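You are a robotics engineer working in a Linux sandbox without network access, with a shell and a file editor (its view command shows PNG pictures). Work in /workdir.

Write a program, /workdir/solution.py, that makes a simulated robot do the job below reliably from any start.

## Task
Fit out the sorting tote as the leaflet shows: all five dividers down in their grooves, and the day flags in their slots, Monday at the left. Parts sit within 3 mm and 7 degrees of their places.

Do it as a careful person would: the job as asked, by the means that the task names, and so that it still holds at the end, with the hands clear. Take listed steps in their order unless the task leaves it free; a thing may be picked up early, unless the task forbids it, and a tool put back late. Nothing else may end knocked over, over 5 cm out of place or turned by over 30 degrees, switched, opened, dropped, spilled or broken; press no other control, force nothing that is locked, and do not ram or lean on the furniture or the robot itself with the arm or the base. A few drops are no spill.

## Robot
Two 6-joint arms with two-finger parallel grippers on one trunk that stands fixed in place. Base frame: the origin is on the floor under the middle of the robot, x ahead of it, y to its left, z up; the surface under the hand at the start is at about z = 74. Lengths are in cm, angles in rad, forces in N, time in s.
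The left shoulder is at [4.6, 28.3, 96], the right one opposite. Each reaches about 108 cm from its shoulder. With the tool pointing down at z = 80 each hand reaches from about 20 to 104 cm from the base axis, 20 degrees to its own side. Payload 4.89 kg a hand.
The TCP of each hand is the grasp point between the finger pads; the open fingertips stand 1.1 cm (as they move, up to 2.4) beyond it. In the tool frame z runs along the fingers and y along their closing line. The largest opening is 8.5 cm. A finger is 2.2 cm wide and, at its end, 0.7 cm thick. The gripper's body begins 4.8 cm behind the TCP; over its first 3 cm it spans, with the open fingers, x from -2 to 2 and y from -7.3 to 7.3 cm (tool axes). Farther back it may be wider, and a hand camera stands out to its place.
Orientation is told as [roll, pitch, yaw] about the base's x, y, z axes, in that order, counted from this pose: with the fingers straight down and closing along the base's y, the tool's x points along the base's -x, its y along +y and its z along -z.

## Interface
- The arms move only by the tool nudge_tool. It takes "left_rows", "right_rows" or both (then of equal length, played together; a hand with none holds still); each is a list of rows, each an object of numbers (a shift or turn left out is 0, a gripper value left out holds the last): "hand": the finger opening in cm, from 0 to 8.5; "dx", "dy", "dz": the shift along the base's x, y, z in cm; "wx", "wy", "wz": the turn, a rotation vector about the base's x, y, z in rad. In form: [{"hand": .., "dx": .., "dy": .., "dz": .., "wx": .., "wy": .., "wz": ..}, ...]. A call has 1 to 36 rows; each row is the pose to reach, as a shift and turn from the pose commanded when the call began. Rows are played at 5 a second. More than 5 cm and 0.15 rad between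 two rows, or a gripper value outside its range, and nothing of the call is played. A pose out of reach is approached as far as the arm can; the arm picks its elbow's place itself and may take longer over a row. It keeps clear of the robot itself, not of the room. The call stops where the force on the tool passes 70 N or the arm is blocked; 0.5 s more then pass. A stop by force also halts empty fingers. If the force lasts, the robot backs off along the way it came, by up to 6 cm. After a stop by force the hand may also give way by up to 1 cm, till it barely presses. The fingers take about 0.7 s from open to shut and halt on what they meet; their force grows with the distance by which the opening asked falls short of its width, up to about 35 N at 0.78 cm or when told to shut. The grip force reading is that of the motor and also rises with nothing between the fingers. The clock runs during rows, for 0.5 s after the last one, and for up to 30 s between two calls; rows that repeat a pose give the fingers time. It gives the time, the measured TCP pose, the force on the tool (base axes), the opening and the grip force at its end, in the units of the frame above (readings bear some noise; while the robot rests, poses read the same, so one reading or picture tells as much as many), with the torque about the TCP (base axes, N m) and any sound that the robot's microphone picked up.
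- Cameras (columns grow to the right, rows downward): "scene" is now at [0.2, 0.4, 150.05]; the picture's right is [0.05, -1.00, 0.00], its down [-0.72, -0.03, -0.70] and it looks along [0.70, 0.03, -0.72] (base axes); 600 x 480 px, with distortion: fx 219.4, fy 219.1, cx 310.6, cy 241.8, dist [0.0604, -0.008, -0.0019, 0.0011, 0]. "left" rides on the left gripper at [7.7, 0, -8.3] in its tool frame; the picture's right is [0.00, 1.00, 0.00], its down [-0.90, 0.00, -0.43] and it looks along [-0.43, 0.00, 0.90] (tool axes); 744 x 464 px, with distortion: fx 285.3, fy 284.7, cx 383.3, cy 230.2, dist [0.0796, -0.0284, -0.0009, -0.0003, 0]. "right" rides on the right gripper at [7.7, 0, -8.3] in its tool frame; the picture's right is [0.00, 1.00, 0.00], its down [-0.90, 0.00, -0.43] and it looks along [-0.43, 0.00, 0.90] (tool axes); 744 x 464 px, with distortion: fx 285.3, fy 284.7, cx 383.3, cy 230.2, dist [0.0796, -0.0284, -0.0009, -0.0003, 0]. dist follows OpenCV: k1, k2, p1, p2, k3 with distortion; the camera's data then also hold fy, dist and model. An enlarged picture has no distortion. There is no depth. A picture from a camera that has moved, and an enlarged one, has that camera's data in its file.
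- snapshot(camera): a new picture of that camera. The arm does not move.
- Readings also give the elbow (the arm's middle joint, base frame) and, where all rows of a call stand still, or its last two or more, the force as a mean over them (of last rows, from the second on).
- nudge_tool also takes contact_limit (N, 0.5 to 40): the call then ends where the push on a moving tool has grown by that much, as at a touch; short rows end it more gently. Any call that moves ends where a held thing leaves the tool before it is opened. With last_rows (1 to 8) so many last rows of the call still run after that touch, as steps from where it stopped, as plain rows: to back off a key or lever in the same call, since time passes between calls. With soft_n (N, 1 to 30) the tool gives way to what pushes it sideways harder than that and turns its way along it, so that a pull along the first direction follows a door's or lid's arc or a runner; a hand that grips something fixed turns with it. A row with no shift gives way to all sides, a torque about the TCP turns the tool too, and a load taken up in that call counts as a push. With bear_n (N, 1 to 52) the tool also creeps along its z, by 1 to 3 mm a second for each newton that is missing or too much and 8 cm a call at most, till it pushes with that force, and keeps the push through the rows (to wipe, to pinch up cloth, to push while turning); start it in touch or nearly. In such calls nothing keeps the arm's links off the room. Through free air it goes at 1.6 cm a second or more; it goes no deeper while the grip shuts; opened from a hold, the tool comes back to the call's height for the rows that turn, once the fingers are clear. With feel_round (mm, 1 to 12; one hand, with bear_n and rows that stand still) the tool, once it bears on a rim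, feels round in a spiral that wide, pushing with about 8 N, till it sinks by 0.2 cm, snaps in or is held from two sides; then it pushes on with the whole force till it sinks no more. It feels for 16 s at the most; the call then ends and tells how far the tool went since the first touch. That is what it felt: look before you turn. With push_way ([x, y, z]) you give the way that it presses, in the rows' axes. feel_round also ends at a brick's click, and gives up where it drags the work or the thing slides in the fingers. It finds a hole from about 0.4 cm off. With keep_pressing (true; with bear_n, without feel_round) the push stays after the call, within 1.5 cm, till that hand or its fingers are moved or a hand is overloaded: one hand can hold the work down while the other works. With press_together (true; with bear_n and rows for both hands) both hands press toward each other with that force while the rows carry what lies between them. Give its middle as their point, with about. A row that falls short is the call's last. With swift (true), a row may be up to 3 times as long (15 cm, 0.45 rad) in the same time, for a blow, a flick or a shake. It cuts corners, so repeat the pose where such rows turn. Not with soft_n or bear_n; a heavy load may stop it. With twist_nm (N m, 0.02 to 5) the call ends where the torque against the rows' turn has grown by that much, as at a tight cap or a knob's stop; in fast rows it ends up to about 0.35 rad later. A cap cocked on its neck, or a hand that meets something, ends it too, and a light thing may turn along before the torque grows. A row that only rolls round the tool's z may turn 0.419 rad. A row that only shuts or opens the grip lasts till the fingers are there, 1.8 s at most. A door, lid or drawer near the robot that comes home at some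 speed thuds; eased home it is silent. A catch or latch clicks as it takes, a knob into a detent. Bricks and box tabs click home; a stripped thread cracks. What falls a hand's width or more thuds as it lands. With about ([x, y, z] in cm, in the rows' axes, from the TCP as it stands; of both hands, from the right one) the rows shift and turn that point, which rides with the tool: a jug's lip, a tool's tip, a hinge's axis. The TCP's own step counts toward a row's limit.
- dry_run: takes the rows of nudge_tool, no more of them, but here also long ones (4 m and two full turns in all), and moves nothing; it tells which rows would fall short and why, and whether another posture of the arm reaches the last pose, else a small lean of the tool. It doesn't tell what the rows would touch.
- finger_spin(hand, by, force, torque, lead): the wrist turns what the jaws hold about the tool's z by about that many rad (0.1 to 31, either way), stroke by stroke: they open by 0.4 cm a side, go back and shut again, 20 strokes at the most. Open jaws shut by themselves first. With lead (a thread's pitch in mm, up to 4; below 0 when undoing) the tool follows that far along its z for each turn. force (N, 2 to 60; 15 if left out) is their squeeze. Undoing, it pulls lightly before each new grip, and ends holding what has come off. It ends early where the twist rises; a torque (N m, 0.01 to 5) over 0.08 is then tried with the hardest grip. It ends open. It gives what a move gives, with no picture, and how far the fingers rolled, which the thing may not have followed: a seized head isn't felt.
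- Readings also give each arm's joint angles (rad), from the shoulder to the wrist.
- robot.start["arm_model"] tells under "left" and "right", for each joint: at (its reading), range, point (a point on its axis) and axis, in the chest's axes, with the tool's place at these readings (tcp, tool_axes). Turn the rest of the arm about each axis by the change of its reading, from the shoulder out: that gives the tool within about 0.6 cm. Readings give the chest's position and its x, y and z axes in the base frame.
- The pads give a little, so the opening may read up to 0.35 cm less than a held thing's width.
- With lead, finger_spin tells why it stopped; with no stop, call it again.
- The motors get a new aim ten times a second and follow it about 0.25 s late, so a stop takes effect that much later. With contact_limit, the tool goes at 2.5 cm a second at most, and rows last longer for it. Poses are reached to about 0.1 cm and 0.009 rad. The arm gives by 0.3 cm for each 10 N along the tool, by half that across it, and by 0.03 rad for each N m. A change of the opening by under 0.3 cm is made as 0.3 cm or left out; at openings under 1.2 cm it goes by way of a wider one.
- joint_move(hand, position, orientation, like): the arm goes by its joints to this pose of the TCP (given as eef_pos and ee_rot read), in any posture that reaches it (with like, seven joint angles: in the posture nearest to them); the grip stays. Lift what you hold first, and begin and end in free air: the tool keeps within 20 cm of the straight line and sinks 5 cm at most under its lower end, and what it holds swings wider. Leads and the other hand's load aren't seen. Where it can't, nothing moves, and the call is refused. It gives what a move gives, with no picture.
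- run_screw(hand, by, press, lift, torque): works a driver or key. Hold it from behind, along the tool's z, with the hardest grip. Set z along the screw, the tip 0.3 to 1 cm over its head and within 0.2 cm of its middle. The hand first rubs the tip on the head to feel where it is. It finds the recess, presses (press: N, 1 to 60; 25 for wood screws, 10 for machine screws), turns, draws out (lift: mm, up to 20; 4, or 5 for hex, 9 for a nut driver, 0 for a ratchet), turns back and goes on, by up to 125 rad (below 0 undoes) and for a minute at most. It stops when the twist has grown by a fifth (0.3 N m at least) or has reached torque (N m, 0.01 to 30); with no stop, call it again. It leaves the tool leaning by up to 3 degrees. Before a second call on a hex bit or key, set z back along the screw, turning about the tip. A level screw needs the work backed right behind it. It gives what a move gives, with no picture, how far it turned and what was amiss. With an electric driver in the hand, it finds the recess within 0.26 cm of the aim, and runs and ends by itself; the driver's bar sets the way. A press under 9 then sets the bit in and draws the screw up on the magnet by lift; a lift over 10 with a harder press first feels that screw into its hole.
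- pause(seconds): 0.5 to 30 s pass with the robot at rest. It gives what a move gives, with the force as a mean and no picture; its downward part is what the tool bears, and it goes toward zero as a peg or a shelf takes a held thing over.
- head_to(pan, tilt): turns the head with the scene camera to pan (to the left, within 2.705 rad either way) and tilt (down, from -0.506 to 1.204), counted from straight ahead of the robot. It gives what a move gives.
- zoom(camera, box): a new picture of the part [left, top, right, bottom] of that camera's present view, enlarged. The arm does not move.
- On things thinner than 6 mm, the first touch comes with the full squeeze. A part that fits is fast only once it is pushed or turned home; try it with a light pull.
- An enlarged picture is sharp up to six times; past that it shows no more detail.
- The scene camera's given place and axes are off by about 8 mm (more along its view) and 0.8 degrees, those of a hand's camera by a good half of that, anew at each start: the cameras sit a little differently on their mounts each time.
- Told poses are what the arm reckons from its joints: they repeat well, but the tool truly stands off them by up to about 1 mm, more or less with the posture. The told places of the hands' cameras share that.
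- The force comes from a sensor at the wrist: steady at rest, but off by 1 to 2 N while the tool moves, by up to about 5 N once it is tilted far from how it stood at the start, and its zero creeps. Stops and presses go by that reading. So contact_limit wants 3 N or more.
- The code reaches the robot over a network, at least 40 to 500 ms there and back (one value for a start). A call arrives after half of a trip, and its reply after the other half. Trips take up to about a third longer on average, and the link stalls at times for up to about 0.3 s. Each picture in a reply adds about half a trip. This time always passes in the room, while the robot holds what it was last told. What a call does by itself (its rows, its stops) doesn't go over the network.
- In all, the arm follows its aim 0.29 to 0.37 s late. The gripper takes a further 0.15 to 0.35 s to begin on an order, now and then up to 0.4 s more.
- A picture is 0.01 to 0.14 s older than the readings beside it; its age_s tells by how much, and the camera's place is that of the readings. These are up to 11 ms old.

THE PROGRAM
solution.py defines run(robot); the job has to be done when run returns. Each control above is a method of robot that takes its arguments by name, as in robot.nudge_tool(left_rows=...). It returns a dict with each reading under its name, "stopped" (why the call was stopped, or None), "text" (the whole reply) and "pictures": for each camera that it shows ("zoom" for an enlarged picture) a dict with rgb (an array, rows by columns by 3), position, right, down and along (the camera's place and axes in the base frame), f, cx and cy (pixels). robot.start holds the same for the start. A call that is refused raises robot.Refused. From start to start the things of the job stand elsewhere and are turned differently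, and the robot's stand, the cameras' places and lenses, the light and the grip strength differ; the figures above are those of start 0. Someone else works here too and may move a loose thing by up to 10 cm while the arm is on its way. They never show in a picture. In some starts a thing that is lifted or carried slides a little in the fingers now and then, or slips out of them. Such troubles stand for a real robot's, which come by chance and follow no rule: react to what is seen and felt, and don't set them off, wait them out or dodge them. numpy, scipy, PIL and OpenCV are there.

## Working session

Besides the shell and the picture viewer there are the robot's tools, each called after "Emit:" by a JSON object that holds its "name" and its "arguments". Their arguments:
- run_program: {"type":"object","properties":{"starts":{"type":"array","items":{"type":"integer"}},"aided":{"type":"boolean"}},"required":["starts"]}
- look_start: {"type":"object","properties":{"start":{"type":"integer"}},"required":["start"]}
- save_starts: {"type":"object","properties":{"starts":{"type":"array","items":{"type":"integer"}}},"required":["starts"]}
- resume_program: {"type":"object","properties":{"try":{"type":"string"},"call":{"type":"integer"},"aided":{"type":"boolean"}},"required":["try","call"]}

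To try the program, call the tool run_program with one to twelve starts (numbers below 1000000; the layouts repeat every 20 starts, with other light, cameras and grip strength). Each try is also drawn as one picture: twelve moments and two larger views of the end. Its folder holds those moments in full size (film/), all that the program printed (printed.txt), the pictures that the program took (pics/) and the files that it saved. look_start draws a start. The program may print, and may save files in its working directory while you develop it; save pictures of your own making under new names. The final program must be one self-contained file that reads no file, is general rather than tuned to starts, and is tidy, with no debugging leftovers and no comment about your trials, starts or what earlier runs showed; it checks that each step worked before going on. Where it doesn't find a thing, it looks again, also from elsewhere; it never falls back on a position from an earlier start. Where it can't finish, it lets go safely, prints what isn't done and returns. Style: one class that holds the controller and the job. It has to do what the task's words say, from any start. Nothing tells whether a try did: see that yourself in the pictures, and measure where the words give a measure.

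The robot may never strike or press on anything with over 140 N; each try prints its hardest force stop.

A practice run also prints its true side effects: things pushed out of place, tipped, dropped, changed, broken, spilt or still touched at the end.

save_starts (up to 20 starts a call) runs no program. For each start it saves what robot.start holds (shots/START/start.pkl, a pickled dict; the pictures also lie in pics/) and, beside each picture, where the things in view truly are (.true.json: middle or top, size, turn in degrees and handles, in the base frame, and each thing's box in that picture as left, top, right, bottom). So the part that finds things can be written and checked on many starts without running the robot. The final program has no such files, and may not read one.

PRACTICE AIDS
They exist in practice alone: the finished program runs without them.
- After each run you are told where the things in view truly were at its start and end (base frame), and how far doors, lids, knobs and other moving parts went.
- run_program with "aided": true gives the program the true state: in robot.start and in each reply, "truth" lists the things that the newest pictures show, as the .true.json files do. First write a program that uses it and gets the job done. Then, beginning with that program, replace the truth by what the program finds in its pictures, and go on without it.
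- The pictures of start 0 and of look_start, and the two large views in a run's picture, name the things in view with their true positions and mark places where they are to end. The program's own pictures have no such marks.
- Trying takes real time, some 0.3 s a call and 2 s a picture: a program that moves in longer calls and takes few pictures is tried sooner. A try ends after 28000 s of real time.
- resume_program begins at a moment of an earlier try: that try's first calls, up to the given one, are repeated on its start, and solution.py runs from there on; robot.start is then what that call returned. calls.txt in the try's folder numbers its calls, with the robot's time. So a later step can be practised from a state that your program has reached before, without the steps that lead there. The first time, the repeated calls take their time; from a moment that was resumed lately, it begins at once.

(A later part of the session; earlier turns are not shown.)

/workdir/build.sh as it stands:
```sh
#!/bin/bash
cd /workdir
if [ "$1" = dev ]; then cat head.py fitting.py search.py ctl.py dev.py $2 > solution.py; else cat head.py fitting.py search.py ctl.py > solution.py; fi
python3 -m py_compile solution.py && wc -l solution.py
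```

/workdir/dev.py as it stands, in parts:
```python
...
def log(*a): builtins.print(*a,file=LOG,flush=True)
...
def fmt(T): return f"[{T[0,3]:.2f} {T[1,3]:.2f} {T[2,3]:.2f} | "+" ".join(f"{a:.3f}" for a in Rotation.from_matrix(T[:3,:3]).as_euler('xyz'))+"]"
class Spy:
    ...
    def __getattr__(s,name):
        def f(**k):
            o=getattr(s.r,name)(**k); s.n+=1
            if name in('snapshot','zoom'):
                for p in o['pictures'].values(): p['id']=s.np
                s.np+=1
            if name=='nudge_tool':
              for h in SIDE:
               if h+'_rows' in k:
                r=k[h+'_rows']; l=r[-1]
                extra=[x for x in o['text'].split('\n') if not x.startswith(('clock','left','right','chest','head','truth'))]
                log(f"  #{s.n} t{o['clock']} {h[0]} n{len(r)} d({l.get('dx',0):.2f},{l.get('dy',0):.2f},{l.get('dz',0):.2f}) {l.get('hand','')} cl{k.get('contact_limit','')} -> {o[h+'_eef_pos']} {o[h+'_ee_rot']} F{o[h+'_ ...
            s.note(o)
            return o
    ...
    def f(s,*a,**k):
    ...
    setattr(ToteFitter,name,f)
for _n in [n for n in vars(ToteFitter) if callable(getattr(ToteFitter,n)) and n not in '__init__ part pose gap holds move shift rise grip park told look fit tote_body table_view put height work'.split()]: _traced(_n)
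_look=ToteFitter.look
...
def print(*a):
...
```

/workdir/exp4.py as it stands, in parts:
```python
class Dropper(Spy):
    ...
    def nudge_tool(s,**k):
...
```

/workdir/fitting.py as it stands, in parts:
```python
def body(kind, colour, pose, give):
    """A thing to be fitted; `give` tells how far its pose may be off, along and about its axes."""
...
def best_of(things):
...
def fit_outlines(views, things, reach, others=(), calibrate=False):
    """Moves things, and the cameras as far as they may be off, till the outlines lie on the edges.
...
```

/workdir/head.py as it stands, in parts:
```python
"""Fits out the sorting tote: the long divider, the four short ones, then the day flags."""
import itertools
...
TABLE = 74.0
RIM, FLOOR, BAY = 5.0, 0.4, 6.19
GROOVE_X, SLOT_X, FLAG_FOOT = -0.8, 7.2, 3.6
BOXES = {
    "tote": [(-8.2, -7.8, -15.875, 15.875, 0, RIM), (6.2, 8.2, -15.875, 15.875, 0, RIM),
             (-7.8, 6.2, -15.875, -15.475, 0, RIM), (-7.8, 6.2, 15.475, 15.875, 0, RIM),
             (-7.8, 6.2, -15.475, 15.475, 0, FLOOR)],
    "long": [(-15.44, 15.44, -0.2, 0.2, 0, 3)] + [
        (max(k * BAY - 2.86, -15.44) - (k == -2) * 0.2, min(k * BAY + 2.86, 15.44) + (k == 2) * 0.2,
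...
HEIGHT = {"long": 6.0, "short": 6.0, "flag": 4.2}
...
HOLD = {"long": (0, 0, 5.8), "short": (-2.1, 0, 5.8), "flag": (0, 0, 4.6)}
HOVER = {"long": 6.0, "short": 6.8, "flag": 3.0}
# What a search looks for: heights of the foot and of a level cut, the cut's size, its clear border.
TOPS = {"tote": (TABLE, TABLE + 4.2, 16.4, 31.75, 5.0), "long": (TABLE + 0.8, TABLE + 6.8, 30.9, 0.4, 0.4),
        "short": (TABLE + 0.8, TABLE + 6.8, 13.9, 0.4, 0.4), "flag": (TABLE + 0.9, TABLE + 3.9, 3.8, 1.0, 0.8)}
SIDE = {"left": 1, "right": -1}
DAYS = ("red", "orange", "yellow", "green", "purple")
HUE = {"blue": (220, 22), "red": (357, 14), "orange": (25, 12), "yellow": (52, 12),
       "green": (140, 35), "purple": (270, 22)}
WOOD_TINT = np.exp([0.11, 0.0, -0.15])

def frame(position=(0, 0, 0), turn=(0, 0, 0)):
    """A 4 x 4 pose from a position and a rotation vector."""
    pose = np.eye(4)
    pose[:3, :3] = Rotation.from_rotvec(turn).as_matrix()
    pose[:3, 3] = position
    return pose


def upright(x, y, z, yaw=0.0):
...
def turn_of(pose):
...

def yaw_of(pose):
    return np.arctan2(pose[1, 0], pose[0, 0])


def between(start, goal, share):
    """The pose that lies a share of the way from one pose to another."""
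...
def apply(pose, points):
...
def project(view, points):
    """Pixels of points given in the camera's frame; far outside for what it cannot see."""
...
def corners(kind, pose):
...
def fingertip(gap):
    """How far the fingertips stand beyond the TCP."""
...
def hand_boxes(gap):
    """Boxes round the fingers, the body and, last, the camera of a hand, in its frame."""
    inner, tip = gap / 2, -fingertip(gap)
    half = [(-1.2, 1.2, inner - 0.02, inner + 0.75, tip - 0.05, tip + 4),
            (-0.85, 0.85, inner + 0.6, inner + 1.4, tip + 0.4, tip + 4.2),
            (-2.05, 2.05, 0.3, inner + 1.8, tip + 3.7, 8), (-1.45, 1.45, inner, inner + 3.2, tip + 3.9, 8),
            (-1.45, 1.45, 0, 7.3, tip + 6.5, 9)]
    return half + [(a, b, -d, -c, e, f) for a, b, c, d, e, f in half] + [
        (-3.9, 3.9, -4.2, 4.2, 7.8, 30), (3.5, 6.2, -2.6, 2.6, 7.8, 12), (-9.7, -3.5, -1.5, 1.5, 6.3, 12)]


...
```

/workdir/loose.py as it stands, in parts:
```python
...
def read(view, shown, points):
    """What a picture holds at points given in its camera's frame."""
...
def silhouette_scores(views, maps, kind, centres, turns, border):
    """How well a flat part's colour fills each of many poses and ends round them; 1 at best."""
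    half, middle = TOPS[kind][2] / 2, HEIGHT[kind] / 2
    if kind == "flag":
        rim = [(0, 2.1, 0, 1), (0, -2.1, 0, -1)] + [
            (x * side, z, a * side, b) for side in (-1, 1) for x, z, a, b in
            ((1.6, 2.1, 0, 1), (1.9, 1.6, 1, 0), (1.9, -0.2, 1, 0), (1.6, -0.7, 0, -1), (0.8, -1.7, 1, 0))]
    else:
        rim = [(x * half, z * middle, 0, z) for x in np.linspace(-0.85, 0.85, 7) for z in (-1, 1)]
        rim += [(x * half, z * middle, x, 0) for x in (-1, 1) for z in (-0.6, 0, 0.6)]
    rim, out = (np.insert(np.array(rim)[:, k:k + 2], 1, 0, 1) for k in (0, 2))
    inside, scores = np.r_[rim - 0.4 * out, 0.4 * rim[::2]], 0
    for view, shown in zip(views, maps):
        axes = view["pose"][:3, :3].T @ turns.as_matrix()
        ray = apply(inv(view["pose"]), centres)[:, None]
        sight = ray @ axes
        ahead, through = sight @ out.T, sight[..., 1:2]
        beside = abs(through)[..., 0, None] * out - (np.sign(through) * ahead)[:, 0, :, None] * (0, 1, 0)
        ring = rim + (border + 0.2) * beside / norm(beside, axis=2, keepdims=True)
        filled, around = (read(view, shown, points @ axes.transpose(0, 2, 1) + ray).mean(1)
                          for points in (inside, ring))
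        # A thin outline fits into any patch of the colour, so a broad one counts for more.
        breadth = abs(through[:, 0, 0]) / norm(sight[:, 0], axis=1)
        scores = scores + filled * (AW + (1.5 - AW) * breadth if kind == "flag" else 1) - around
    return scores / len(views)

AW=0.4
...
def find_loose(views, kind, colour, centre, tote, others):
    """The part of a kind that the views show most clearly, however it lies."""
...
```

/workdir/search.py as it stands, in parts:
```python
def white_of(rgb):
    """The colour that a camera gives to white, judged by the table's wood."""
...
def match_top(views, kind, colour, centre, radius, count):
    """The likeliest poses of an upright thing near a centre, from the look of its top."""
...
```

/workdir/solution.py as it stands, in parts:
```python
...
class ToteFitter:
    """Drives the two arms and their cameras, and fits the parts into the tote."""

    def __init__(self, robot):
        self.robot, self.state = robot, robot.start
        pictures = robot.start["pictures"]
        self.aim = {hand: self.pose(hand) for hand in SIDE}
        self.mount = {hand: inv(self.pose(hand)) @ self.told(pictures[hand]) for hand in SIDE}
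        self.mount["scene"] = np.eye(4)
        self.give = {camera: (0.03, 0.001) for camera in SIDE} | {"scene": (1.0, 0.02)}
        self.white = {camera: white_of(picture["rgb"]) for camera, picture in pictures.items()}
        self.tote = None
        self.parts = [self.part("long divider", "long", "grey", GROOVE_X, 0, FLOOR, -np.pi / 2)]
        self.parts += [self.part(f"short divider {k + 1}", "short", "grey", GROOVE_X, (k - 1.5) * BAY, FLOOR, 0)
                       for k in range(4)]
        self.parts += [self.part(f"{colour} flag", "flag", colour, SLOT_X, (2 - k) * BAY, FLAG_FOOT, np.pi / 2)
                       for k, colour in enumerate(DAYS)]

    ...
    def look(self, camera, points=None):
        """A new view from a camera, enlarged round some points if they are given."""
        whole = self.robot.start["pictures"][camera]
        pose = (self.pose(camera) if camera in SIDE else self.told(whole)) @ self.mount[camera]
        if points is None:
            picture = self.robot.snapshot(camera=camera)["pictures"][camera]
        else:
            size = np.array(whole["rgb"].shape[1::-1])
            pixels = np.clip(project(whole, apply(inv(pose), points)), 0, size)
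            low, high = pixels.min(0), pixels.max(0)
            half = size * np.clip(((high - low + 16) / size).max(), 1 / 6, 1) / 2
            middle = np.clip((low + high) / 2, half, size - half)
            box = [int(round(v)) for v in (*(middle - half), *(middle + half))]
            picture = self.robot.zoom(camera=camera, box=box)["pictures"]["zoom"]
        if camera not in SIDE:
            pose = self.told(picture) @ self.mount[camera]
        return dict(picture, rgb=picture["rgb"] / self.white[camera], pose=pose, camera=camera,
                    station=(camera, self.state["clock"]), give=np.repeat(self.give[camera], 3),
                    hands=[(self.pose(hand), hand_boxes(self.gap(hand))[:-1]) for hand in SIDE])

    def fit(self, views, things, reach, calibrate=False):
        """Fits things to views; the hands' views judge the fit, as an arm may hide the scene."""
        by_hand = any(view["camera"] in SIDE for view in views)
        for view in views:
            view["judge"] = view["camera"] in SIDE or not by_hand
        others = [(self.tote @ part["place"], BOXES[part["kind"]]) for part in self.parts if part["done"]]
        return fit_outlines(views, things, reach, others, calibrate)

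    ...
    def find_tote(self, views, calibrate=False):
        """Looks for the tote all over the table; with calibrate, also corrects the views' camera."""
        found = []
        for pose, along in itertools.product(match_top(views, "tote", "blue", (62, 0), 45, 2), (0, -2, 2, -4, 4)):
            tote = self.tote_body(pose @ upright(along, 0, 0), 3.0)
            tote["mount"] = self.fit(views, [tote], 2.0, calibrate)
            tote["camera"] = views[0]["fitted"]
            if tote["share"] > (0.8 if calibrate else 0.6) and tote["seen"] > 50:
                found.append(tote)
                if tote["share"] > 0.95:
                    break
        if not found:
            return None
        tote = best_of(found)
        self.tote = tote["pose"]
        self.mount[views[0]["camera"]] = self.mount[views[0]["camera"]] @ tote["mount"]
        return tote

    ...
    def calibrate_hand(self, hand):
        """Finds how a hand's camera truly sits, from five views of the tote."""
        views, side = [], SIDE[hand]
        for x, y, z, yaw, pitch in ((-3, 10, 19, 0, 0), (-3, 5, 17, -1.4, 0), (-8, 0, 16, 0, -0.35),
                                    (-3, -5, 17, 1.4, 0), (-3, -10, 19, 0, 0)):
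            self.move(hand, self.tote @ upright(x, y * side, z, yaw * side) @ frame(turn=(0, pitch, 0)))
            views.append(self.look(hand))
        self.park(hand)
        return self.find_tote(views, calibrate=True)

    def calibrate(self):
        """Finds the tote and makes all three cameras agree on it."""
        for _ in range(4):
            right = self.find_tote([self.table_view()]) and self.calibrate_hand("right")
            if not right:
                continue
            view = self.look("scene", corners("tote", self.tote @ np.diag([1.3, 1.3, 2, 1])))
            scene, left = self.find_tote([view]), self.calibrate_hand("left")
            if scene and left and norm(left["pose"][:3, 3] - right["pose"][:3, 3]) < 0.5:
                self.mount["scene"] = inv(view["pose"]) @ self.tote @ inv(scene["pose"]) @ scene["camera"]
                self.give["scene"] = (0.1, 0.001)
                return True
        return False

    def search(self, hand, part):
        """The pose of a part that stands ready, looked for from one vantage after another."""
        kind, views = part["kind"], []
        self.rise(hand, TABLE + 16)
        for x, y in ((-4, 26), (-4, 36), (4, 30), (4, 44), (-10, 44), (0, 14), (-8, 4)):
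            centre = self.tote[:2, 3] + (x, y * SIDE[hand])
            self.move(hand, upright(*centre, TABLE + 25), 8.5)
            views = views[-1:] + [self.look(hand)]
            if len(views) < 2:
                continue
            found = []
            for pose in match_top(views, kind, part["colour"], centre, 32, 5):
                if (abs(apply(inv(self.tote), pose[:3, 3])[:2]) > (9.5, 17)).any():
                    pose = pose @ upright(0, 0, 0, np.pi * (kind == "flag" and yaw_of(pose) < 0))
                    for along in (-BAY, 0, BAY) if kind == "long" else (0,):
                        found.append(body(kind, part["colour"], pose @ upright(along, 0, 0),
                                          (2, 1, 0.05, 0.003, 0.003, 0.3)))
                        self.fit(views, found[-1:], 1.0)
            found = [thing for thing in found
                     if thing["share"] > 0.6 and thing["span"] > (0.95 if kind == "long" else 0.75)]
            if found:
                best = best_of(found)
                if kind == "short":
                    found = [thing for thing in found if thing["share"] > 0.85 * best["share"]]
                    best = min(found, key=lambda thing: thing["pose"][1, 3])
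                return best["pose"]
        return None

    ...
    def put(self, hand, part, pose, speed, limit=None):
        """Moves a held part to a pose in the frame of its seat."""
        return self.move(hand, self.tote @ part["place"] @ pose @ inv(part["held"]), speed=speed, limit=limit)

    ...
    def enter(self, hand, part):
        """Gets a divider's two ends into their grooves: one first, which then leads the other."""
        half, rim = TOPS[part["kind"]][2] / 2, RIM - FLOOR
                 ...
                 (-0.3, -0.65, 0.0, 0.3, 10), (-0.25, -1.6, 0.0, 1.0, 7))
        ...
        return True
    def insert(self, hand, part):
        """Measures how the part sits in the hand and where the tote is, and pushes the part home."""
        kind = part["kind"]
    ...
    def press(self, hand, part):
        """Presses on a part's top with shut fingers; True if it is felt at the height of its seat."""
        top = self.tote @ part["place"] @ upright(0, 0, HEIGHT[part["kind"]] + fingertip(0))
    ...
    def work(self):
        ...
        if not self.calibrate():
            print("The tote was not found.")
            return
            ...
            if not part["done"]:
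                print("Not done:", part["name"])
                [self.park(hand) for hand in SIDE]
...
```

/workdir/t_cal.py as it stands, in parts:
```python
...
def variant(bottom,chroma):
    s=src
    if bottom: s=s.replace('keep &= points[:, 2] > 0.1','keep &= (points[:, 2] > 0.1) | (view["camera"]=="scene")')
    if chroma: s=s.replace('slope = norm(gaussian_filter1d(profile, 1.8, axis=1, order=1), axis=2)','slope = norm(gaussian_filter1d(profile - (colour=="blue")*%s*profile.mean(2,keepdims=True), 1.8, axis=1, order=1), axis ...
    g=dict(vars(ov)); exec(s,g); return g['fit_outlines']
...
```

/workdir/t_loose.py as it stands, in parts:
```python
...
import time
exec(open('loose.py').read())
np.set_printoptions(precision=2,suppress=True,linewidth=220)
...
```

```bash
cd /workdir && cp ctl.py ctl_old.py && python3 - <<'EOF'
import re
s=open('loose.py').read()
s=s.replace('(AW + (1.5 - AW) * breadth if kind == "flag" else 1)','(0.4 + 1.1 * breadth if kind == "flag" else 1)').replace('\nAW=0.4\n','\n\n')
s+='''

def clearance(pose, boxes, other_pose, other_boxes):
    """The least gap between two sets of boxes; below 0 where they overlap."""
    there, one, two = inv(pose) @ other_pose, np.asarray(boxes, float), np.asarray(other_boxes, float)
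    turn = there[:3, :3]
    axes = np.r_[np.eye(3), turn.T, np.cross(np.eye(3)[:, None], turn.T).reshape(9, 3)]
    axes = axes[norm(axes, axis=1) > 1e-3]
    axes /= norm(axes, axis=1, keepdims=True)
    apart = (one[:, None, ::2] + one[:, None, 1::2]) / 2 - apply(there, (two[:, ::2] + two[:, 1::2]) / 2)
    reach = ((one[:, None, 1::2] - one[:, None, ::2]) @ abs(axes.T)
             + (two[:, 1::2] - two[:, ::2]) @ abs(axes @ turn).T) / 2
    return (abs(apart @ axes.T) - reach).max(2).min()


def opening_for(width):
    return width + (1.8 if width == FACES else 1.4)


def swept(width):
    """The room that a hand needs to close in on a width along its fingers."""
    return np.array(hand_boxes(opening_for(width))) + (0, 0, 0, 0, 0, 8)


def grasps(kind):
    """Ways to take a part: the hand's pose in its frame, the width between the pads, and a cost."""
    half, top, flag = TOPS[kind][2] / 2, HEIGHT[kind], kind == "flag"
    bottom, thickness, width = (1.4, 0.8, 2 * half) if flag else (0.0, 0.4, top)
    middle, ways = (top + bottom) / 2, []
    for angle, depth, x, z in itertools.product(np.arange(12) * np.pi / 6, (2.4, 1.2),
                                                np.linspace(-half, half, 3 if flag else 7), (bottom, middle, top)):
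        tips = frame((x, 0, z), (0, angle, 0)) @ upright(0, 0, -depth)
        if ((abs(x) == half or z != middle) and abs(tips[0, 3]) < min(half - 0.6, 7.5)
                and abs(tips[2, 3] - middle) < top - middle - 0.6):
            ways.append((tips @ upright(0, 0, fingertip(0)), FACES, 3.2 - depth / 2))
    slants = [(0, thickness / 2 - 0.05), *((lean, 1.0) for lean in np.linspace(-1.5, 1.5, 7))]
    for x, (lean, depth) in itertools.product([0] if flag else (-6, -5, -3, 3, 5, 6), slants):
        face = frame((x, 0, middle), (-np.pi / 2, 0, 0)) @ upright(0, 0, 0, flag * np.pi / 2)
        ways.append((face @ frame(turn=(0, lean, 0)) @ upright(0, 0, fingertip(width) - depth),
                     width, 2.5 - depth / 2))
    return [(frame(HOLD[kind]), FACES, 0)] + [
        (hold @ turn, width, cost) for hold, width, cost in ways for turn in (np.eye(4), ABOUT_FACE)
        if clearance(hold, swept(width), np.eye(4), BOXES[kind]) > 0.05]


def settled(kind, pose):
    """A measured pose, laid level if it nearly is, and not sunk into the table."""
    normal, middle = pose[:3, 1] * np.sign(pose[2, 1]), apply(pose, (0, 0, HEIGHT[kind] / 2))
    if normal[2] > 0.993:
        pose = frame(middle, np.cross(normal, (0, 0, 1))) @ frame(-middle) @ pose
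    return upright(0, 0, max(TABLE - corners(kind, pose)[:, 2].min(), 0)) @ pose
'''
open('loose.py','w').write(s)
h=open('head.py').read()
h=h.replace('''    """Boxes round the fingers, the body and, last, the camera of a hand, in its frame."""''','''    """Boxes round the fingers, the body and, last, the camera and the wrist of a hand, in its frame."""''')
h=h.replace('''(-3.9, 3.9, -4.2, 4.2, 7.8, 30), (3.5, 6.2, -2.6, 2.6, 7.8, 12), (-9.7, -3.5, -1.5, 1.5, 6.3, 12)]''','''(-3.9, 3.9, -4.2, 4.2, 7.8, 30), (3.5, 6.2, -2.6, 2.6, 7.8, 12),
        (-9.7, -3.5, -1.5, 1.5, 6.3, 12), (-8, 8, -8, 8, 24, 36)]''')
h=h.replace('''HOVER = {"long": 6.0, "short": 6.8, "flag": 3.0}
''','''HOVER = {"long": 6.0, "short": 6.8, "flag": 3.0}
# The most that lies between the pads when a part is taken by its faces.
FACES = 0.8
''')
h=h.replace('''SIDE = {"left": 1, "right": -1}
''','''SIDE = {"left": 1, "right": -1}
OTHER = {"left": "right", "right": "left"}
ABOUT_FACE = np.diag([-1.0, -1.0, 1.0, 1.0])
''')
h=h.replace('''def yaw_of(pose):''','''def moved_to(pose, x, y, z):
    return frame((x, y, z), turn_of(pose))


def yaw_of(pose):''')
open('head.py','w').write(h)
EOF
cat > ctl.py <<'EOF'


class ToteFitter:
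    """Drives the two arms and their cameras, and fits the parts into the tote."""

    def __init__(self, robot):
        self.robot, self.state = robot, robot.start
        pictures = robot.start["pictures"]
        self.aim = {hand: self.pose(hand) for hand in SIDE}
        self.opening = {hand: self.gap(hand) for hand in SIDE}
        self.spot = {}
        self.mount = {hand: inv(self.pose(hand)) @ self.told(pictures[hand]) for hand in SIDE}
        self.mount["scene"] = np.eye(4)
        self.give = {camera: (0.03, 0.001) for camera in SIDE} | {"scene": (1.0, 0.02)}
        self.white = {camera: white_of(picture["rgb"]) for camera, picture in pictures.items()}
        self.tote = self.leaflet = self.free = None
        self.parts = [self.part("long divider", "long", "grey", GROOVE_X, 0, FLOOR, -np.pi / 2)]
        self.parts += [self.part(f"short divider {k + 1}", "short", "grey", GROOVE_X, (k - 1.5) * BAY, FLOOR, 0)
                       for k in range(4)]
        self.parts += [self.part(f"{colour} flag", "flag", colour, SLOT_X, (2 - k) * BAY, FLAG_FOOT, np.pi / 2)
                       for k, colour in enumerate(DAYS)]

    @staticmethod
    def part(name, kind, colour, *place):
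        return {"name": name, "kind": kind, "colour": colour, "place": upright(*place), "done": False,
                "hand": "right" if kind == "flag" else "left", "lost": None, "tried": []}

    # Motion

    def pose(self, hand):
        turn = Rotation.from_euler("xyz", self.state[hand + "_ee_rot"]).as_rotvec()
        return frame(self.state[hand + "_eef_pos"], turn)

    def gap(self, hand):
        return self.state[hand + "_finger_gap"]

    def holds(self, hand):
        return self.opening[hand] == 0 and self.gap(hand) > 0.15

    def way(self, hand, goal):
        start = self.aim[hand]
        return np.r_[goal[:3, 3] - start[:3, 3], turn_of(goal @ inv(start))]

    @staticmethod
    def row(way, **fingers):
        return dict(zip(("dx", "dy", "dz", "wx", "wy", "wz"), map(float, way)), **fingers)

    def move(self, hand, goal, opening=None, speed=12.0, limit=None):
        """Takes a hand straight to a pose, gently if a push is limited; False if it did not get there."""
        way = self.way(hand, goal)
        count = int(max(norm(way[:3]) / (0.2 * speed), norm(way[3:]) / min(0.095, 0.02 * speed))) + 1
        shares = np.arange(count + 1) / count
        shares = np.r_[shares if limit else shares * shares * (3 - 2 * shares), 1]
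        options = {"contact_limit": limit} if limit else {}
        fingers = {} if opening is None else {"hand": opening}
        self.opening[hand] = fingers.get("hand", self.opening[hand])
        for first in range(0, count + 1, 36):
            rows = [self.row(share * way, **fingers) for share in shares[first + 1:first + 37] - shares[first]]
            self.state = self.robot.nudge_tool(**{hand + "_rows": rows}, **options)
            if self.state["stopped"]:
                break
        off = inv(goal) @ self.pose(hand)
        there = not self.state["stopped"] and norm(off[:3, 3]) < 0.5 and norm(turn_of(off)) < 0.06
        # Readings scatter round the commanded pose, so they correct its estimate only in part.
        self.aim[hand] = between(goal, self.pose(hand), 1.0 if not there else 0.0 if limit else 0.3)
        return there

    def shift(self, hand, x, y, z, **options):
        return self.move(hand, upright(x, y, z) @ self.aim[hand], **options)

    def back_off(self, hand, length, **options):
        return self.move(hand, self.aim[hand] @ upright(0, 0, length), **options)

    def rise(self, hand, height, **options):
        return self.aim[hand][2, 3] > height - 0.5 or self.shift(
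            hand, 0, 0, height - self.aim[hand][2, 3], **options)

    def grip(self, hand, opening):
        self.opening[hand] = opening
        self.state = self.robot.nudge_tool(**{hand + "_rows": [{"hand": opening}]})

    def park(self, hand):
        rest = upright(48, 46 * SIDE[hand], TABLE + 26)
        if norm(self.way(hand, rest)) > 0.5:
            self.rise(hand, TABLE + 16)
            self.move(hand, rest)

    def route(self, start, goal):
        """Stops on a way that turns the hand in the free space before the tote, and ends from above."""
        x, _, z = self.free
        lifted, above = (moved_to(pose, *pose[:2, 3], max(pose[2, 3], TABLE + 20)) for pose in (start, goal))
        return [lifted, moved_to(start, x, start[1, 3], z), upright(x, (start[1, 3] + goal[1, 3]) / 2, z),
                moved_to(goal, x, goal[1, 3], z), above, goal]

    def travel(self, hand, goal):
        return all(self.move(hand, stop, speed=8) for stop in self.route(self.aim[hand], goal))

    def reaches(self, hand, poses):
        rows = [self.row(self.way(hand, pose)) for pose in poses]
        return "fall short" not in self.robot.dry_run(**{hand + "_rows": rows})["text"]

    # Sight

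    @staticmethod
    def told(picture):
        axes = np.c_[picture["right"], picture["down"], picture["along"]]
        return frame(picture["position"], Rotation.from_matrix(axes).as_rotvec())

    def look(self, camera, points=None):
        """A new view from a camera, enlarged round some points if they are given."""
        whole = self.robot.start["pictures"][camera]
        pose = (self.pose(camera) if camera in SIDE else self.told(whole)) @ self.mount[camera]
        if points is None:
            picture = self.robot.snapshot(camera=camera)["pictures"][camera]
        else:
            size = np.array(whole["rgb"].shape[1::-1])
            pixels = np.clip(project(whole, apply(inv(pose), points)), 0, size)
            low, high = pixels.min(0), pixels.max(0)
            half = size * np.clip(((high - low + 16) / size).max(), 1 / 6, 1) / 2
            middle = np.clip((low + high) / 2, half, size - half)
            box = [int(round(v)) for v in (*(middle - half), *(middle + half))]
            picture = self.robot.zoom(camera=camera, box=box)["pictures"]["zoom"]
        if camera not in SIDE:
            pose = self.told(picture) @ self.mount[camera]
        return dict(picture, rgb=picture["rgb"] / self.white[camera], pose=pose, camera=camera, judge=True,
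                    station=(camera, self.state["clock"]), give=np.repeat(self.give[camera], 3),
                    hands=[(self.pose(hand), hand_boxes(self.gap(hand))[:-2]) for hand in SIDE])

    def seat(self, part):
        return self.tote @ part["place"]

    def fitted_parts(self):
        return [(self.seat(part), BOXES[part["kind"]]) for part in self.parts if part["done"]]

    def fit(self, views, things, reach, calibrate=False):
        """Fits things to views; the hands' views judge the fit, as an arm may hide the scene."""
        if any(view["camera"] in SIDE for view in views):
            views = [view if view["camera"] in SIDE else dict(view, judge=False) for view in views]
        return fit_outlines(views, things, reach, self.fitted_parts(), calibrate)

    def tote_body(self, pose=None, give=1.0):
        return body("tote", "blue", self.tote if pose is None else pose, (give, give, 0.03, 0, 0, 0.06 * give))

    def find_tote(self, views, calibrate=False):
        """Looks for the tote all over the table; with calibrate, also corrects the views' camera."""
        found = []
        for pose, along in itertools.product(match_top(views, "tote", "blue", (62, 0), 45, 2), (0, -2, 2, -4, 4)):
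            tote = self.tote_body(pose @ upright(along, 0, 0), 3.0)
            tote["mount"] = self.fit(views, [tote], 2.0, calibrate)
            tote["camera"] = views[0]["fitted"]
            if tote["share"] > (0.8 if calibrate else 0.6) and tote["seen"] > 50:
                found.append(tote)
                if tote["share"] > 0.95:
                    break
        if not found:
            return None
        tote = best_of(found)
        self.tote = tote["pose"]
        self.mount[views[0]["camera"]] = self.mount[views[0]["camera"]] @ tote["mount"]
        return tote

    def table_view(self):
        return self.look("scene", list(itertools.product((45, 90), (-42, 42), [TABLE])))

    def calibrate_hand(self, hand):
        """Finds how a hand's camera truly sits, from five views of the tote."""
        views, side = [], SIDE[hand]
        for x, y, z, yaw, pitch in ((-3, 10, 19, 0, 0), (-3, 5, 17, -1.4, 0), (-8, 0, 16, 0, -0.35),
                                    (-3, -5, 17, 1.4, 0), (-3, -10, 19, 0, 0)):
            self.move(hand, self.tote @ upright(x, y * side, z, yaw * side) @ frame(turn=(0, pitch, 0)))
            views.append(self.look(hand))
        self.park(hand)
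        return self.find_tote(views, calibrate=True)

    def calibrate(self):
        """Finds the tote and makes all three cameras agree on it."""
        for _ in range(4):
            right = self.find_tote([self.table_view()]) and self.calibrate_hand("right")
            if not right:
                continue
            view = self.look("scene", corners("tote", self.tote @ np.diag([1.3, 1.3, 2, 1])))
            scene, left = self.find_tote([view]), self.calibrate_hand("left")
            if scene and left and norm(left["pose"][:3, 3] - right["pose"][:3, 3]) < 0.5:
                self.mount["scene"] = inv(view["pose"]) @ self.tote @ inv(scene["pose"]) @ scene["camera"]
                self.give["scene"] = (0.1, 0.001)
                behind = corners("tote", self.tote)[:, 0].max() + 1.2
                self.leaflet = frame((behind, self.tote[1, 3], TABLE), (0, 0.28, 0)), [(0, 5, -30, 30, 0, 30)]
                self.free = self.tote[:3, 3] + (-10, 0, 31)
                return True
        return False

    def standing(self, views, kind, colour, centre):
        """The parts of one kind and colour that stand upright in a stand, the clearest first."""
        found = []
        for pose in match_top(views, kind, colour, centre, 32, 5):
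            if (abs(apply(inv(self.tote), pose[:3, 3])[:2]) < (9.5, 17)).all():
                continue
            pose = pose @ ABOUT_FACE if kind == "flag" and yaw_of(pose) < 0 else pose
            things = [body(kind, colour, pose @ upright(along, 0, 0), (2, 1, 0.05, 0.003, 0.003, 0.3))
                      for along in ((-BAY, 0, BAY) if kind == "long" else (0,))]
            for thing in things:
                self.fit(views, [thing], 1.0)
            found += [thing for thing in things
                      if thing["share"] > 0.6 and thing["span"] > (0.95 if kind == "long" else 0.75)]
        found.sort(key=lambda thing: -thing["seen"] * thing["share"])
        return [thing for k, thing in enumerate(found)
                if all(norm(thing["pose"][:3, 3] - other["pose"][:3, 3]) > 2 for other in found[:k])]

    def search(self, hand, part):
        """The pose of a part that stands ready, looked for from one vantage after another."""
        views = []
        self.rise(hand, TABLE + 16)
        for x, y in ((-4, 26), (-4, 36), (4, 30), (4, 44), (-10, 44), (0, 14), (-8, 4)):
            centre = self.tote[:2, 3] + (x, y * SIDE[hand])
            self.move(hand, upright(*centre, TABLE + 25), 8.5)
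            views = views[-1:] + [self.look(hand)]
            found = len(views) > 1 and self.standing(views, part["kind"], part["colour"], centre)
            if found and part["kind"] == "short":
                return min((thing["pose"] for thing in found if thing["share"] > 0.85 * found[0]["share"]),
                           key=lambda pose: pose[1, 3])
            if found:
                return found[0]["pose"]
        return None

    def survey(self, hand, centre, size):
        """Four views from a hand and one from the head of the table round a centre."""
        points = np.array(list(itertools.product((-size, size), (-size, size), (0, 6)))) + (*centre, TABLE)
        views = []
        for offset in ((-10, -7), (-10, 7), (0, 7), (0, -7)):
            self.move(hand, upright(*(centre + offset), TABLE + 25), 8.5)
            views.append(self.look(hand, points if size < 12 else None))
        self.park(hand)
        return [*views, self.look("scene", points)]

    def find_stray(self, part, centres):
        """The pose of a part that lies loose near one of some places, and the parts round it."""
        kind, colour = part["kind"], part["colour"]
        waiting = [(other["kind"], other["colour"]) for other in self.parts
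                   if not other["done"] and other["hand"] == part["hand"]]
        for hand in SIDE:
            self.park(hand)
        self.find_tote([self.table_view()])
        for centre in centres:
            hand = "left" if centre[1] > self.tote[1, 3] else "right"
            views = self.survey(hand, centre, 20)
            ready = [thing for sort in sorted(set(waiting)) for thing in self.standing(views[:4], *sort, centre)]
            if sum((thing["kind"], thing["colour"]) == (kind, colour) for thing in ready) >= waiting.count((kind, colour)):
                return None
            others = self.fitted_parts() + [(thing["pose"], BOXES[thing["kind"]]) for thing in ready]
            thing = find_loose(views, kind, colour, centre, self.tote, others)
            if thing and thing["share"] > 0.35:
                centre = corners(kind, thing["pose"]).mean(0)[:2]
                views = self.survey(hand, centre, TOPS[kind][2] / 2 + 4)
                thing = find_loose(views, kind, colour, centre, self.tote, others)
                if thing and thing["share"] > 0.55:
                    return settled(kind, thing["pose"]), others
        return None

    def measure(self, hand, things, reach):
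        """Fits the tote and parts at it, seen by a hand and by the scene camera together."""
        points = np.concatenate([corners(thing["kind"], thing["pose"]) for thing in things])
        views = [self.look(hand), self.look("scene", np.r_[points, corners("tote", self.tote)])]
        if self.holds(hand):
            near = [(-min(TOPS[things[0]["kind"]][2] / 2, 8), 0, -6), (-5, 0, 0), (0, 0, 0)]
            views.append(self.look(hand, apply(self.pose(hand), near)))
        tote = self.tote_body()
        self.fit(views, [tote, *things], reach)
        if tote["share"] < 0.6 or tote["seen"] < 25:
            return False
        self.tote = tote["pose"]
        return True

    def seated(self, hand, parts):
        """Looks which of some parts sit in their places."""
        self.rise(hand, TABLE + 16)
        self.move(hand, self.tote @ upright(-4, 0, 22), 8.5)
        things = [body(part["kind"], part["colour"], self.seat(part), (0.1, 0.1, 0.3, 0.01, 0.02, 0.01))
                  for part in parts]
        seen = self.measure(hand, things, 0.4)
        offs = [inv(self.seat(part)) @ thing["pose"] for part, thing in zip(parts, things)]
        return [seen and thing["share"] > 0.3 and norm(off[:3, 3]) < 0.5 and norm(turn_of(off)) < 0.08
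                for thing, off in zip(things, offs)]

    # Taking a part

    def take(self, hand, part, pose, hold, width=FACES):
        """Closes in on a part and grips it; by its edges, as deep as what lies under it allows."""
        goal, opening = pose @ hold, opening_for(width)
        if not self.move(hand, goal @ upright(0, 0, 3.5), opening):
            return False
        if not self.move(hand, goal @ upright(0, 0, -0.8 * (width > FACES)), speed=2.5, limit=6):
            if (inv(goal) @ self.pose(hand))[2, 3] > 1:
                self.back_off(hand, 4)
                return False
            self.back_off(hand, fingertip(width) - fingertip(opening))
        self.grip(hand, 0.0)
        if not -0.65 < self.gap(hand) - width < 0.4:
            self.grip(hand, opening)
            self.back_off(hand, 4)
            return False
        # The pads centre and align the part across their faces.
        off = inv(self.pose(hand)) @ goal
        part["held"] = frame((off[0, 3], 0, off[2, 3]), (0, turn_of(off)[1], 0)) @ inv(hold)
        self.spot[hand] = self.aim[hand]
        return True

    def fetch(self, hand, part, pose):
        """Takes a part in its stand, after a close look at it."""
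        hold = frame(HOLD[part["kind"]])
        self.move(hand, pose @ hold @ upright(3, 0, 7), opening_for(FACES))
        thing = body(part["kind"], part["colour"], pose, (0.5, 0.5, 0.05, 0.003, 0.003, 0.05))
        self.fit([self.look(hand)], [thing], 0.6)
        return thing["share"] > 0.5 and self.take(hand, part, thing["pose"], hold)

    def choices(self, part, pose, others):
        """Hands and grasps that have room at a loose part, the most promising first."""
        kind, found = part["kind"], []
        around = [(frame(), [(0, 200, -200, 200, 0, TABLE - 0.3)]), (self.tote, BOXES["tote"]), self.leaflet, *others]
        for facing, (hold, width, cost) in itertools.product((pose, pose @ ABOUT_FACE), grasps(kind)):
            goal = facing @ hold
            room = goal[2, 2] > 0.5 and min(clearance(goal, swept(width), *thing) for thing in around)
            if room > 0.1:
                cost += np.arccos(min(goal[2, 2], 1)) + 0.25 * abs(turn_of(goal)[2]) - min(room, 1)
                cost += 3 * sum(norm((inv(old) @ goal)[:3, 3]) < 2.5 and norm(turn_of(inv(old) @ goal)) < 0.6
                                for old in part["tried"])
                found += [(cost - 0.02 * SIDE[hand] * goal[1, 3], hand, facing, hold, width) for hand in SIDE]
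        return [choice[1:] for choice in sorted(found, key=lambda choice: choice[0])]

    def meeting(self, giver, kind, hold, width):
        """Where the other hand can take a part over in the usual way: the two hands' poses there."""
        shifts = (0, -0.9, 0.9) if kind == "flag" else (0,)
        takes = [(facing, upright(x, 0, 0) @ frame(HOLD[kind])) for x in shifts for facing in (np.eye(4), ABOUT_FACE)]
        takes = [(facing, usual) for facing, usual in takes
                 if clearance(hold, swept(width), facing @ usual, swept(FACES)) > 0.3][:2]
        if not takes:
            return None
        # The hands form a V, each leaning to its own side.
        across, up = hold[:3, 2] - (0, 0, 1), hold[:3, 2] + (1e-3, 0, 1)
        turn = Rotation.align_vectors([(0, SIDE[giver], 0), (0, 0, 1)], [across / norm(across), up / norm(up)])[0]
        for yaw, pitch in itertools.product((0, 0.6, -0.6), (0, -0.6, -1.3)):
            pose = upright(*self.free, yaw) @ frame(turn=(0, pitch, 0)) @ frame(turn=turn.as_rotvec()) @ frame(-hold[:3, 3])
            if self.reaches(giver, [upright(*self.free), pose @ hold, pose @ hold @ upright(0, 0, 10)]):
                for facing, usual in takes:
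                    goal = pose @ facing @ usual
                    if self.reaches(OTHER[giver], [goal @ upright(3, 0, 10), goal]):
                        return pose @ hold, facing, usual
        return None

    def hand_over(self, giver, part, width, place, facing, hold):
        """Passes a part to the other hand, which takes it in the usual way."""
        taker = OTHER[giver]
        if not self.travel(giver, place):
            return False
        pose = self.pose(giver) @ part["held"] @ facing
        if not self.move(taker, pose @ hold @ upright(3, 0, 10), opening_for(FACES)):
            return False
        points = corners(part["kind"], pose)
        thing = body(part["kind"], part["colour"], pose, (0.3, 0.3, 0.3, 0.1, 0.1, 0.1))
        self.fit([self.look(taker), self.look(giver), self.look("scene", points)], [thing], 0.8)
        if not (self.holds(giver) and self.take(taker, part, thing["pose"] if thing["share"] > 0.4 else pose, hold)):
            self.back_off(taker, 6)
            self.park(taker)
            return False
        self.spot[taker] = upright(*self.spot[giver][:2, 3], TABLE + hold[2, 3], np.pi / 2)
        self.grip(giver, opening_for(width))
        self.back_off(giver, 10, speed=4)
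        self.park(giver)
        return True

    def recover(self, part, pose, others):
        """Picks up a loose part, however it lies; returns the hand that ends with the usual hold."""
        for hand, facing, hold, width in self.choices(part, pose, others)[:60]:
            goal, usual = facing @ hold, np.allclose(hold, frame(HOLD[part["kind"]]))
            ready = goal @ upright(0, 0, 8)
            if not self.reaches(hand, [*self.route(self.aim[hand], ready), goal]):
                continue
            meeting = usual or self.meeting(hand, part["kind"], hold, width)
            if not meeting:
                continue
            part["tried"].append(goal)
            if (self.travel(hand, ready) and self.take(hand, part, facing, hold, width)
                    and self.shift(hand, 0, 0, 7, speed=2.5, limit=15)):
                return hand if usual else self.hand_over(hand, part, width, *meeting) and OTHER[hand]
            break
        return None

    def put_down(self, hand):
        """Sets what a hand holds down where it was taken, and lets go."""
        if self.holds(hand):
            spot = self.spot[hand]
            if norm(self.way(hand, spot)[:2]) > 1:
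                self.travel(hand, upright(0, 0, 8) @ spot)
            self.move(hand, upright(0, 0, -0.5) @ spot, speed=2.5, limit=5)
            self.grip(hand, min(self.gap(hand) + 1.6, 8.5))
            self.back_off(hand, 5)

    # Fitting a part

    def put(self, hand, part, pose, speed, limit=None):
        """Moves a held part to a pose in the frame of its seat."""
        return self.move(hand, self.seat(part) @ pose @ inv(part["held"]), speed=speed, limit=limit)

    def height(self, hand, part):
        return (inv(self.seat(part)) @ self.pose(hand) @ part["held"])[2, 3]

    def carry(self, hand, part):
        """Lifts a part from its stand and brings it over its seat, along its own line of the tote."""
        kind, start = part["kind"], self.aim[hand] @ part["held"]
        over = self.seat(part) @ upright(0, 0, HOVER[kind] + 1.5)
        aside = np.clip((inv(self.tote) @ start)[1, 3], -16, 16)
        entry = self.tote @ upright(0, aside - part["place"][1, 3], 0) @ inv(self.tote) @ over
        if kind == "long":
            entry = upright(-8, 0, 1) @ over
        lifted = upright(0, 0, max(entry[2, 3] - start[2, 3], 0)) @ start
        lane = upright(min(entry[0, 3] - start[0, 3], 0), 0, 0) @ lifted
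        return all(self.put(hand, part, inv(self.seat(part)) @ pose, speed)
                   for pose, speed in ((lifted, 6), (lane, 8), (entry, 8), (over, 8)))

    def bring(self, hand, part):
        """Brings a held part over its seat from anywhere, by the high way."""
        over = self.seat(part) @ upright(0, 0, HOVER[part["kind"]] + 2)
        return self.holds(hand) and self.travel(hand, over @ inv(part["held"]))

    def enter(self, hand, part):
        """Gets a divider's two ends into their grooves: one first, which then leads the other."""
        half, rim = TOPS[part["kind"]][2] / 2, RIM - FLOOR
        steps = ((0.2, 0.6, 1.3, 2.0, 6), (0.2, -0.65, 1.3, 1.0, 5), (-0.05, -0.65, 1.3, 0.5, 10),
                 (-0.3, -0.65, 0.0, 0.3, 10), (-0.25, -1.6, 0.0, 1.0, 7))
        for along, up, slant, speed, limit in steps:
            pose = frame((along - half, 0, rim + up), (0, -slant / half / 2, 0)) @ upright(half, 0, 0)
            if not self.put(hand, part, pose, speed, limit) or (
                    slant == 0 and norm(self.state[hand + "_ft_torque"]) > 0.4):
                return False
        return True

    def insert(self, hand, part):
        """Measures how the part sits in the hand and where the tote is, and pushes the part home."""
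        flag, hover = part["kind"] == "flag", HOVER[part["kind"]]
        give = (0.08, 0.05, 0.5, 0.005, 0.02, 0.005) if flag else (0.5, 0.08, 0.5, 0.005, 0.1, 0.005)
        for _ in range(6):
            self.put(hand, part, upright(0, 0, hover), 2.5, 6)
            if not self.holds(hand):
                return False
            thing = body(part["kind"], part["colour"], self.pose(hand) @ part["held"], give)
            if not self.measure(hand, [thing], 0.6):
                if self.travel(hand, upright(self.free[0], 30 * SIDE[hand], self.free[2])):
                    self.find_tote([self.table_view()])
                if not self.bring(hand, part):
                    return False
                continue
            part["held"] = inv(self.pose(hand)) @ thing["pose"]
            if self.put(hand, part, upright(0, 0, 1.8), 2.0, 6) if flag else self.enter(hand, part):
                self.put(hand, part, upright(0 if flag else -0.25, 0, -0.6), 1.2, 12)
                if self.holds(hand) and self.height(hand, part) < 0.6:
                    return True
            if not self.holds(hand):
                return False
            self.shift(hand, 0, 0, hover - self.height(hand, part), speed=2.5)
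        return False

    def press(self, hand, part):
        """Presses on a part's top with shut fingers; True if it is felt at the height of its seat."""
        top = self.seat(part) @ upright(HOLD[part["kind"]][0], 0, HEIGHT[part["kind"]] + fingertip(0))
        self.move(hand, top @ upright(0, 0, 4), speed=8)
        self.grip(hand, 0.0)
        touched = not (self.move(hand, top @ upright(0, 0, 1), speed=2.5, limit=6)
                       and self.move(hand, top @ upright(0, 0, -0.8), speed=1.2, limit=8))
        off = self.pose(hand)[2, 3] - top[2, 3]
        self.shift(hand, 0, 0, 7)
        return touched and abs(off) < 0.25

    # The job

    def obtain(self, part):
        """Finds a part, takes it and brings it over its seat; returns the hand that holds it."""
        hand = part["hand"]
        stray = part["lost"] is not None and self.find_stray(part, [part["lost"]])
        if not stray:
            self.park(OTHER[hand])
            pose = self.search(hand, part)
            if pose is not None:
                return self.fetch(hand, part, pose) and (self.carry(hand, part) or self.bring(hand, part)) and hand
            stray = self.find_stray(part, [self.tote[:2, 3] + (0, y * SIDE[hand]) for y in (24, 0, 44, -24)])
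        hand = stray and self.recover(part, *stray)
        return hand and self.bring(hand, part) and hand

    def install(self, part):
        """Fits one part; where it slips away or does not go in, looks for it and tries again."""
        for _ in range(6):
            hand = self.obtain(part)
            if hand and self.insert(hand, part):
                self.grip(hand, 2.2)
                self.shift(hand, 0, 0, 4)
                if self.press(hand, part):
                    return True
            for either in SIDE:
                self.put_down(either)
            last = min(SIDE, key=lambda either: (self.opening[either] > 0, self.aim[either][2, 3]))
            part["lost"] = self.aim[last][:2, 3]
            if hand and self.seated(hand, [part])[0] and self.press(hand, part):
                return True
        return False

    def fit_out(self):
        """Fits the parts in their order, looks the tote over, and redoes what is amiss."""
        for _ in range(2):
            for part in self.parts:
                part["done"] = part["done"] or self.install(part)
                if not part["done"]:
                    return
            self.park("left")
            for part in self.parts:
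                part["done"] = False
            for part, seen in zip(self.parts, self.seated("right", self.parts)):
                part["done"] = seen or self.press("right", part)
                part["lost"] = self.seat(part)[:2, 3]
            if all(part["done"] for part in self.parts):
                return

    def work(self):
        try:
            for hand in SIDE:
                self.park(hand)
            if self.calibrate():
                self.fit_out()
            else:
                print("The tote was not found.")
        except self.robot.Refused as refusal:
            print("The robot refused a call:", refusal)
        for hand in SIDE:
            self.put_down(hand)
            self.park(hand)
        missing = [part["name"] for part in self.parts if not part["done"]]
        print("Not done: " + ", ".join(missing) if missing else "The tote is fitted out.")


def run(robot):
    ToteFitter(robot).work()
EOF
sed -i 's/search.py ctl.py/search.py loose.py ctl.py/g' build.sh
python3 - <<'EOF'
s=open('/workdir/dev.py').read()
s=s.replace("'__init__ part pose gap holds move shift rise grip park told look fit tote_body table_view put height work'","'__init__ part pose gap holds move shift rise grip park told look fit tote_body table_view put height work way row back_off route seat fitted_parts reaches'")
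s=s.replace("""'obj' if isinstance(r,(dict,list)) else r}\"""","""fmt(r[0]) if isinstance(r,tuple) else (r if r and isinstance(r[0],(bool,np.bool_)) else 'list%d'%len(r)) if isinstance(r,list) else 'obj' if isinstance(r,dict) else r}\"""")
s=s.replace("""    if calibrate: log('  mount',fmt(m))
    return m
""","""    if calibrate: log('  mount',fmt(m))
    return m
_reaches=ToteFitter.reaches
def reaches(s,h,P):
    r=_reaches(s,h,P); log('   reach',h,fmt(P[-1]),r); return r
ToteFitter.reaches=reaches
""")
open('/workdir/dev.py','w').write(s)
EOF
./build.sh dev && python3 - <<'EOF'
import time
exec(open('head.py').read()); exec(open('fitting.py').read()); exec(open('search.py').read()); exec(open('loose.py').read())
for k in HEIGHT:
    t=time.time(); g=grasps(k); print(k,len(g),sum(w>1 for _,w,_ in g),round(time.time()-t,2))
    ok=0; oke=0
    for hold,w,c in g:
        best=max(clearance(hold,swept(w),f@upright(x,0,0)@frame(HOLD[k]),swept(FACES)) for f in(np.eye(4),ABOUT_FACE) for x in((0,-.9,.9) if k=='flag' else (0,)))
        ok+=best>.3; oke+=best>.3 and w>1
        if k=='flag' and best>.3: print(np.round(hold[:3,3],1),np.round(hold[:3,2],2),np.round(hold[:3,0],1),w,round(best,2),end=' || ')
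    print('handover ok',ok,oke)
EOF
```

```text
1099 solution.py
long 125 48 0.03
handover ok 64 24
short 289 64 0.04
handover ok 200 56
flag 85 14 0.01
[3.1 0.  2.8] [1. 0. 0.] [ 0.  0. -1.] 0.8 0.41 || [3.1 0.  2.8] [1. 0. 0.] [-0.  0.  1.] 0.8 0.41 || [2.9 0.  0.8] [ 0.87  0.   -0.5 ] [-0.5  0.  -0.9] 0.8 0.6 || [2.9 0.  0.8] [ 0.87  0.   -0.5 ] [0.5 0.  0.9] 0.8 0.6 || [-2.9  0.   0.8] [-0.87  0.   -0.5 ] [-0.5  0.   0.9] 0.8 0.6 || [-2.9  0.   0.8] [-0.87  0.   -0.5 ] [ 0.5  0.  -0.9] 0.8 0.6 || [-3.1  0.   2.8] [-1.  0. -0.] [-0.  0.  1.] 0.8 0.41 || [-3.1  0.   2.8] [-1.  0. -0.] [ 0.  0. -1.] 0.8 0.41 || [0.  1.9 2.8] [0. 1. 0.] [ 0.  0. -1.] 3.8 0.78 || [0.  1.9 2.8] [0. 1. 0.] [-0. -0.  1.] 3.8 0.78 || [0.  1.1 2.2] [ 0.    0.88 -0.48] [ 0.  -0.5 -0.9] 3.8 0.4 || [0.  1.1 2.2] [ 0.    0.88 -0.48] [-0.   0.5  0.9] 3.8 0.4 || [0.  0.7 1.7] [ 0.    0.54 -0.84] [ 0.  -0.8 -0.5] 3.8 1.23 || [0.  0.7 1.7] [ 0.    0.54 -0.84] [-0.   0.8  0.5] 3.8 1.23 || handover ok 14 6
```

```bash
cd /workdir && grep -h -A1 "STOP" runs/00[6-9]*/log.txt runs/01[01]*/log.txt runs/00[67]*/printed.txt 2>/dev/null | grep -v "touch\|contact\|^--" | grep -A1 "STOP" | cut -c1-260 | head -20; grep -ho "STOP.*" runs/0*/log.txt | sed 's/[0-9.]\+/N/g' | cut -c1-70 | sort | uniq -c
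```

```text
  #49 t109.5 l n16 d(0.00,-0.00,-3.60)  cl12 -> [69.92, -1.58, 80.17] [0.0, -0.002, -1.587] F[-0.3, 0.3, 1.5] T[-0.06, -0.03, -0.06] gap0.4 STOP  the force on the tool changed by as muc 
    TRUE long divider [69.9, -1.4, 77.4] yaw -91.0 tilt 0 [74.4, 80.4] was [69.9, -1.5, 80.3] -91.0
  #76 t157.4 l n16 d(0.00,-0.00,-3.60)  cl12 -> [67.42, -10.77, 80.14] [0.002, -0.005, -0.019] F[-0.8, 0.7, 3.3] T[-0.01, 0.14, 0.0] gap0.4 STOP  the force on the tool changed by as muc 
    TRUE short divider [69.5, -10.8, 77.4] yaw -1.0 tilt 0 [74.4, 80.4] 
  #103 t204.9 l n16 d(0.00,0.00,-3.60)  cl12 -> [67.54, -4.56, 80.22] [0.0, -0.004, -0.023] F[0.6, 0.4, 1.7] T[-0.04, 0.07, 0.01] gap0.4 STOP  the force on the tool changed by as muc 
    TRUE short divider [69.4, -4.5, 77.4] yaw -1.0 tilt 0 [74.4, 80.4] 
  #130 t250.6 l n16 d(0.00,0.00,-3.60)  cl12 -> [67.37, 1.66, 80.11] [-0.003, -0.002, -0.028] F[0.2, -0.2, 1.0] T[0.02, -0.02, 0.01] gap0.4 STOP  the force on the tool changed by as muc 
    TRUE short divider [69.4, 1.7, 77.4] yaw -2.0 tilt 0 [74.4, 80.4] 
  #156 t293.9 l n16 d(0.00,0.00,-3.60)  cl12 -> [67.37, 7.86, 80.16] [0.0, -0.003, -0.019] F[0.2, 0.0, 1.0] T[-0.01, 0.03, 0.0] gap0.4 STOP  the force on the tool changed by as muc 
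    TRUE short divider [69.3, 7.9, 77.4] yaw -1.0 tilt 0 [74.4, 80.4] 
  #225 t416.9 r n11 d(0.00,0.00,-2.40)  cl12 -> [77.23, -1.53, 82.18] [0.0, -0.002, 1.552] F[0.2, -0.4, 1.1] T[0.03, 0.03, 0.02] gap0.8 STOP  the force on the tool changed by as muc 
    TRUE yellow day flag [77.2, -1.5, 79.7] yaw -91.0 tilt 0 [77.6, 81.8] was [77.2, -1.5, 81.5] -91.0
  #247 t455.4 r n11 d(0.00,-0.00,-2.40)  cl12 -> [77.09, -7.79, 82.12] [0.0, -0.005, 1.553] F[0.4, -0.1, 2.2] T[-0.04, 0.07, 0.01] gap0.8 STOP  the force on the tool changed by as muc 
    TRUE green day flag [77.1, -7.8, 79.7] yaw -91.0 tilt 0 [77.6, 81.8] was [77.1, -7.8, 81.5] -91.0
  #269 t491.8 r n11 d(0.00,-0.00,-2.40)  cl12 -> [77.02, -13.99, 82.14] [-0.002, -0.009, 1.552] F[0.6, 0.1, 0.8] T[-0.07, 0.06, 0.02] gap0.8 STOP  the force on the tool changed by as muc 
    TRUE purple day flag [77.0, -14.0, 79.7] yaw -91.0 tilt 1 [77.6, 81.8] was [77.0, -14.0, 81.5] -91.0
  #76 t181.3 l n16 d(0.00,0.00,-3.60)  cl12 -> [63.62, -15.85, 80.17] [0.0, 0.0, -0.007] F[0.5, -0.9, 1.1] T[0.12, 0.06, -0.01] gap0.39 STOP  the force on the tool changed by as muc 
    TRUE short divider [65.6, -15.9, 77.4] yaw 0.0 tilt 0 [74.4, 80.4] 
  #103 t235.4 l n16 d(0.00,0.00,-3.60)  cl12 -> [63.5, -9.65, 80.17] [0.0, -0.002, -0.016] F[0.0, -0.2, 1.0] T[0.07, -0.01, -0.02] gap0.39 STOP  the force on the tool changed by as muc 
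    TRUE short divider [65.5, -9.7, 77.4] yaw -1.0 tilt 0 [74.4, 80.4] 
    139 STOP  the force on the tool changed by as muc 
     10 STOP  the held thing left the tool; the comma 
```

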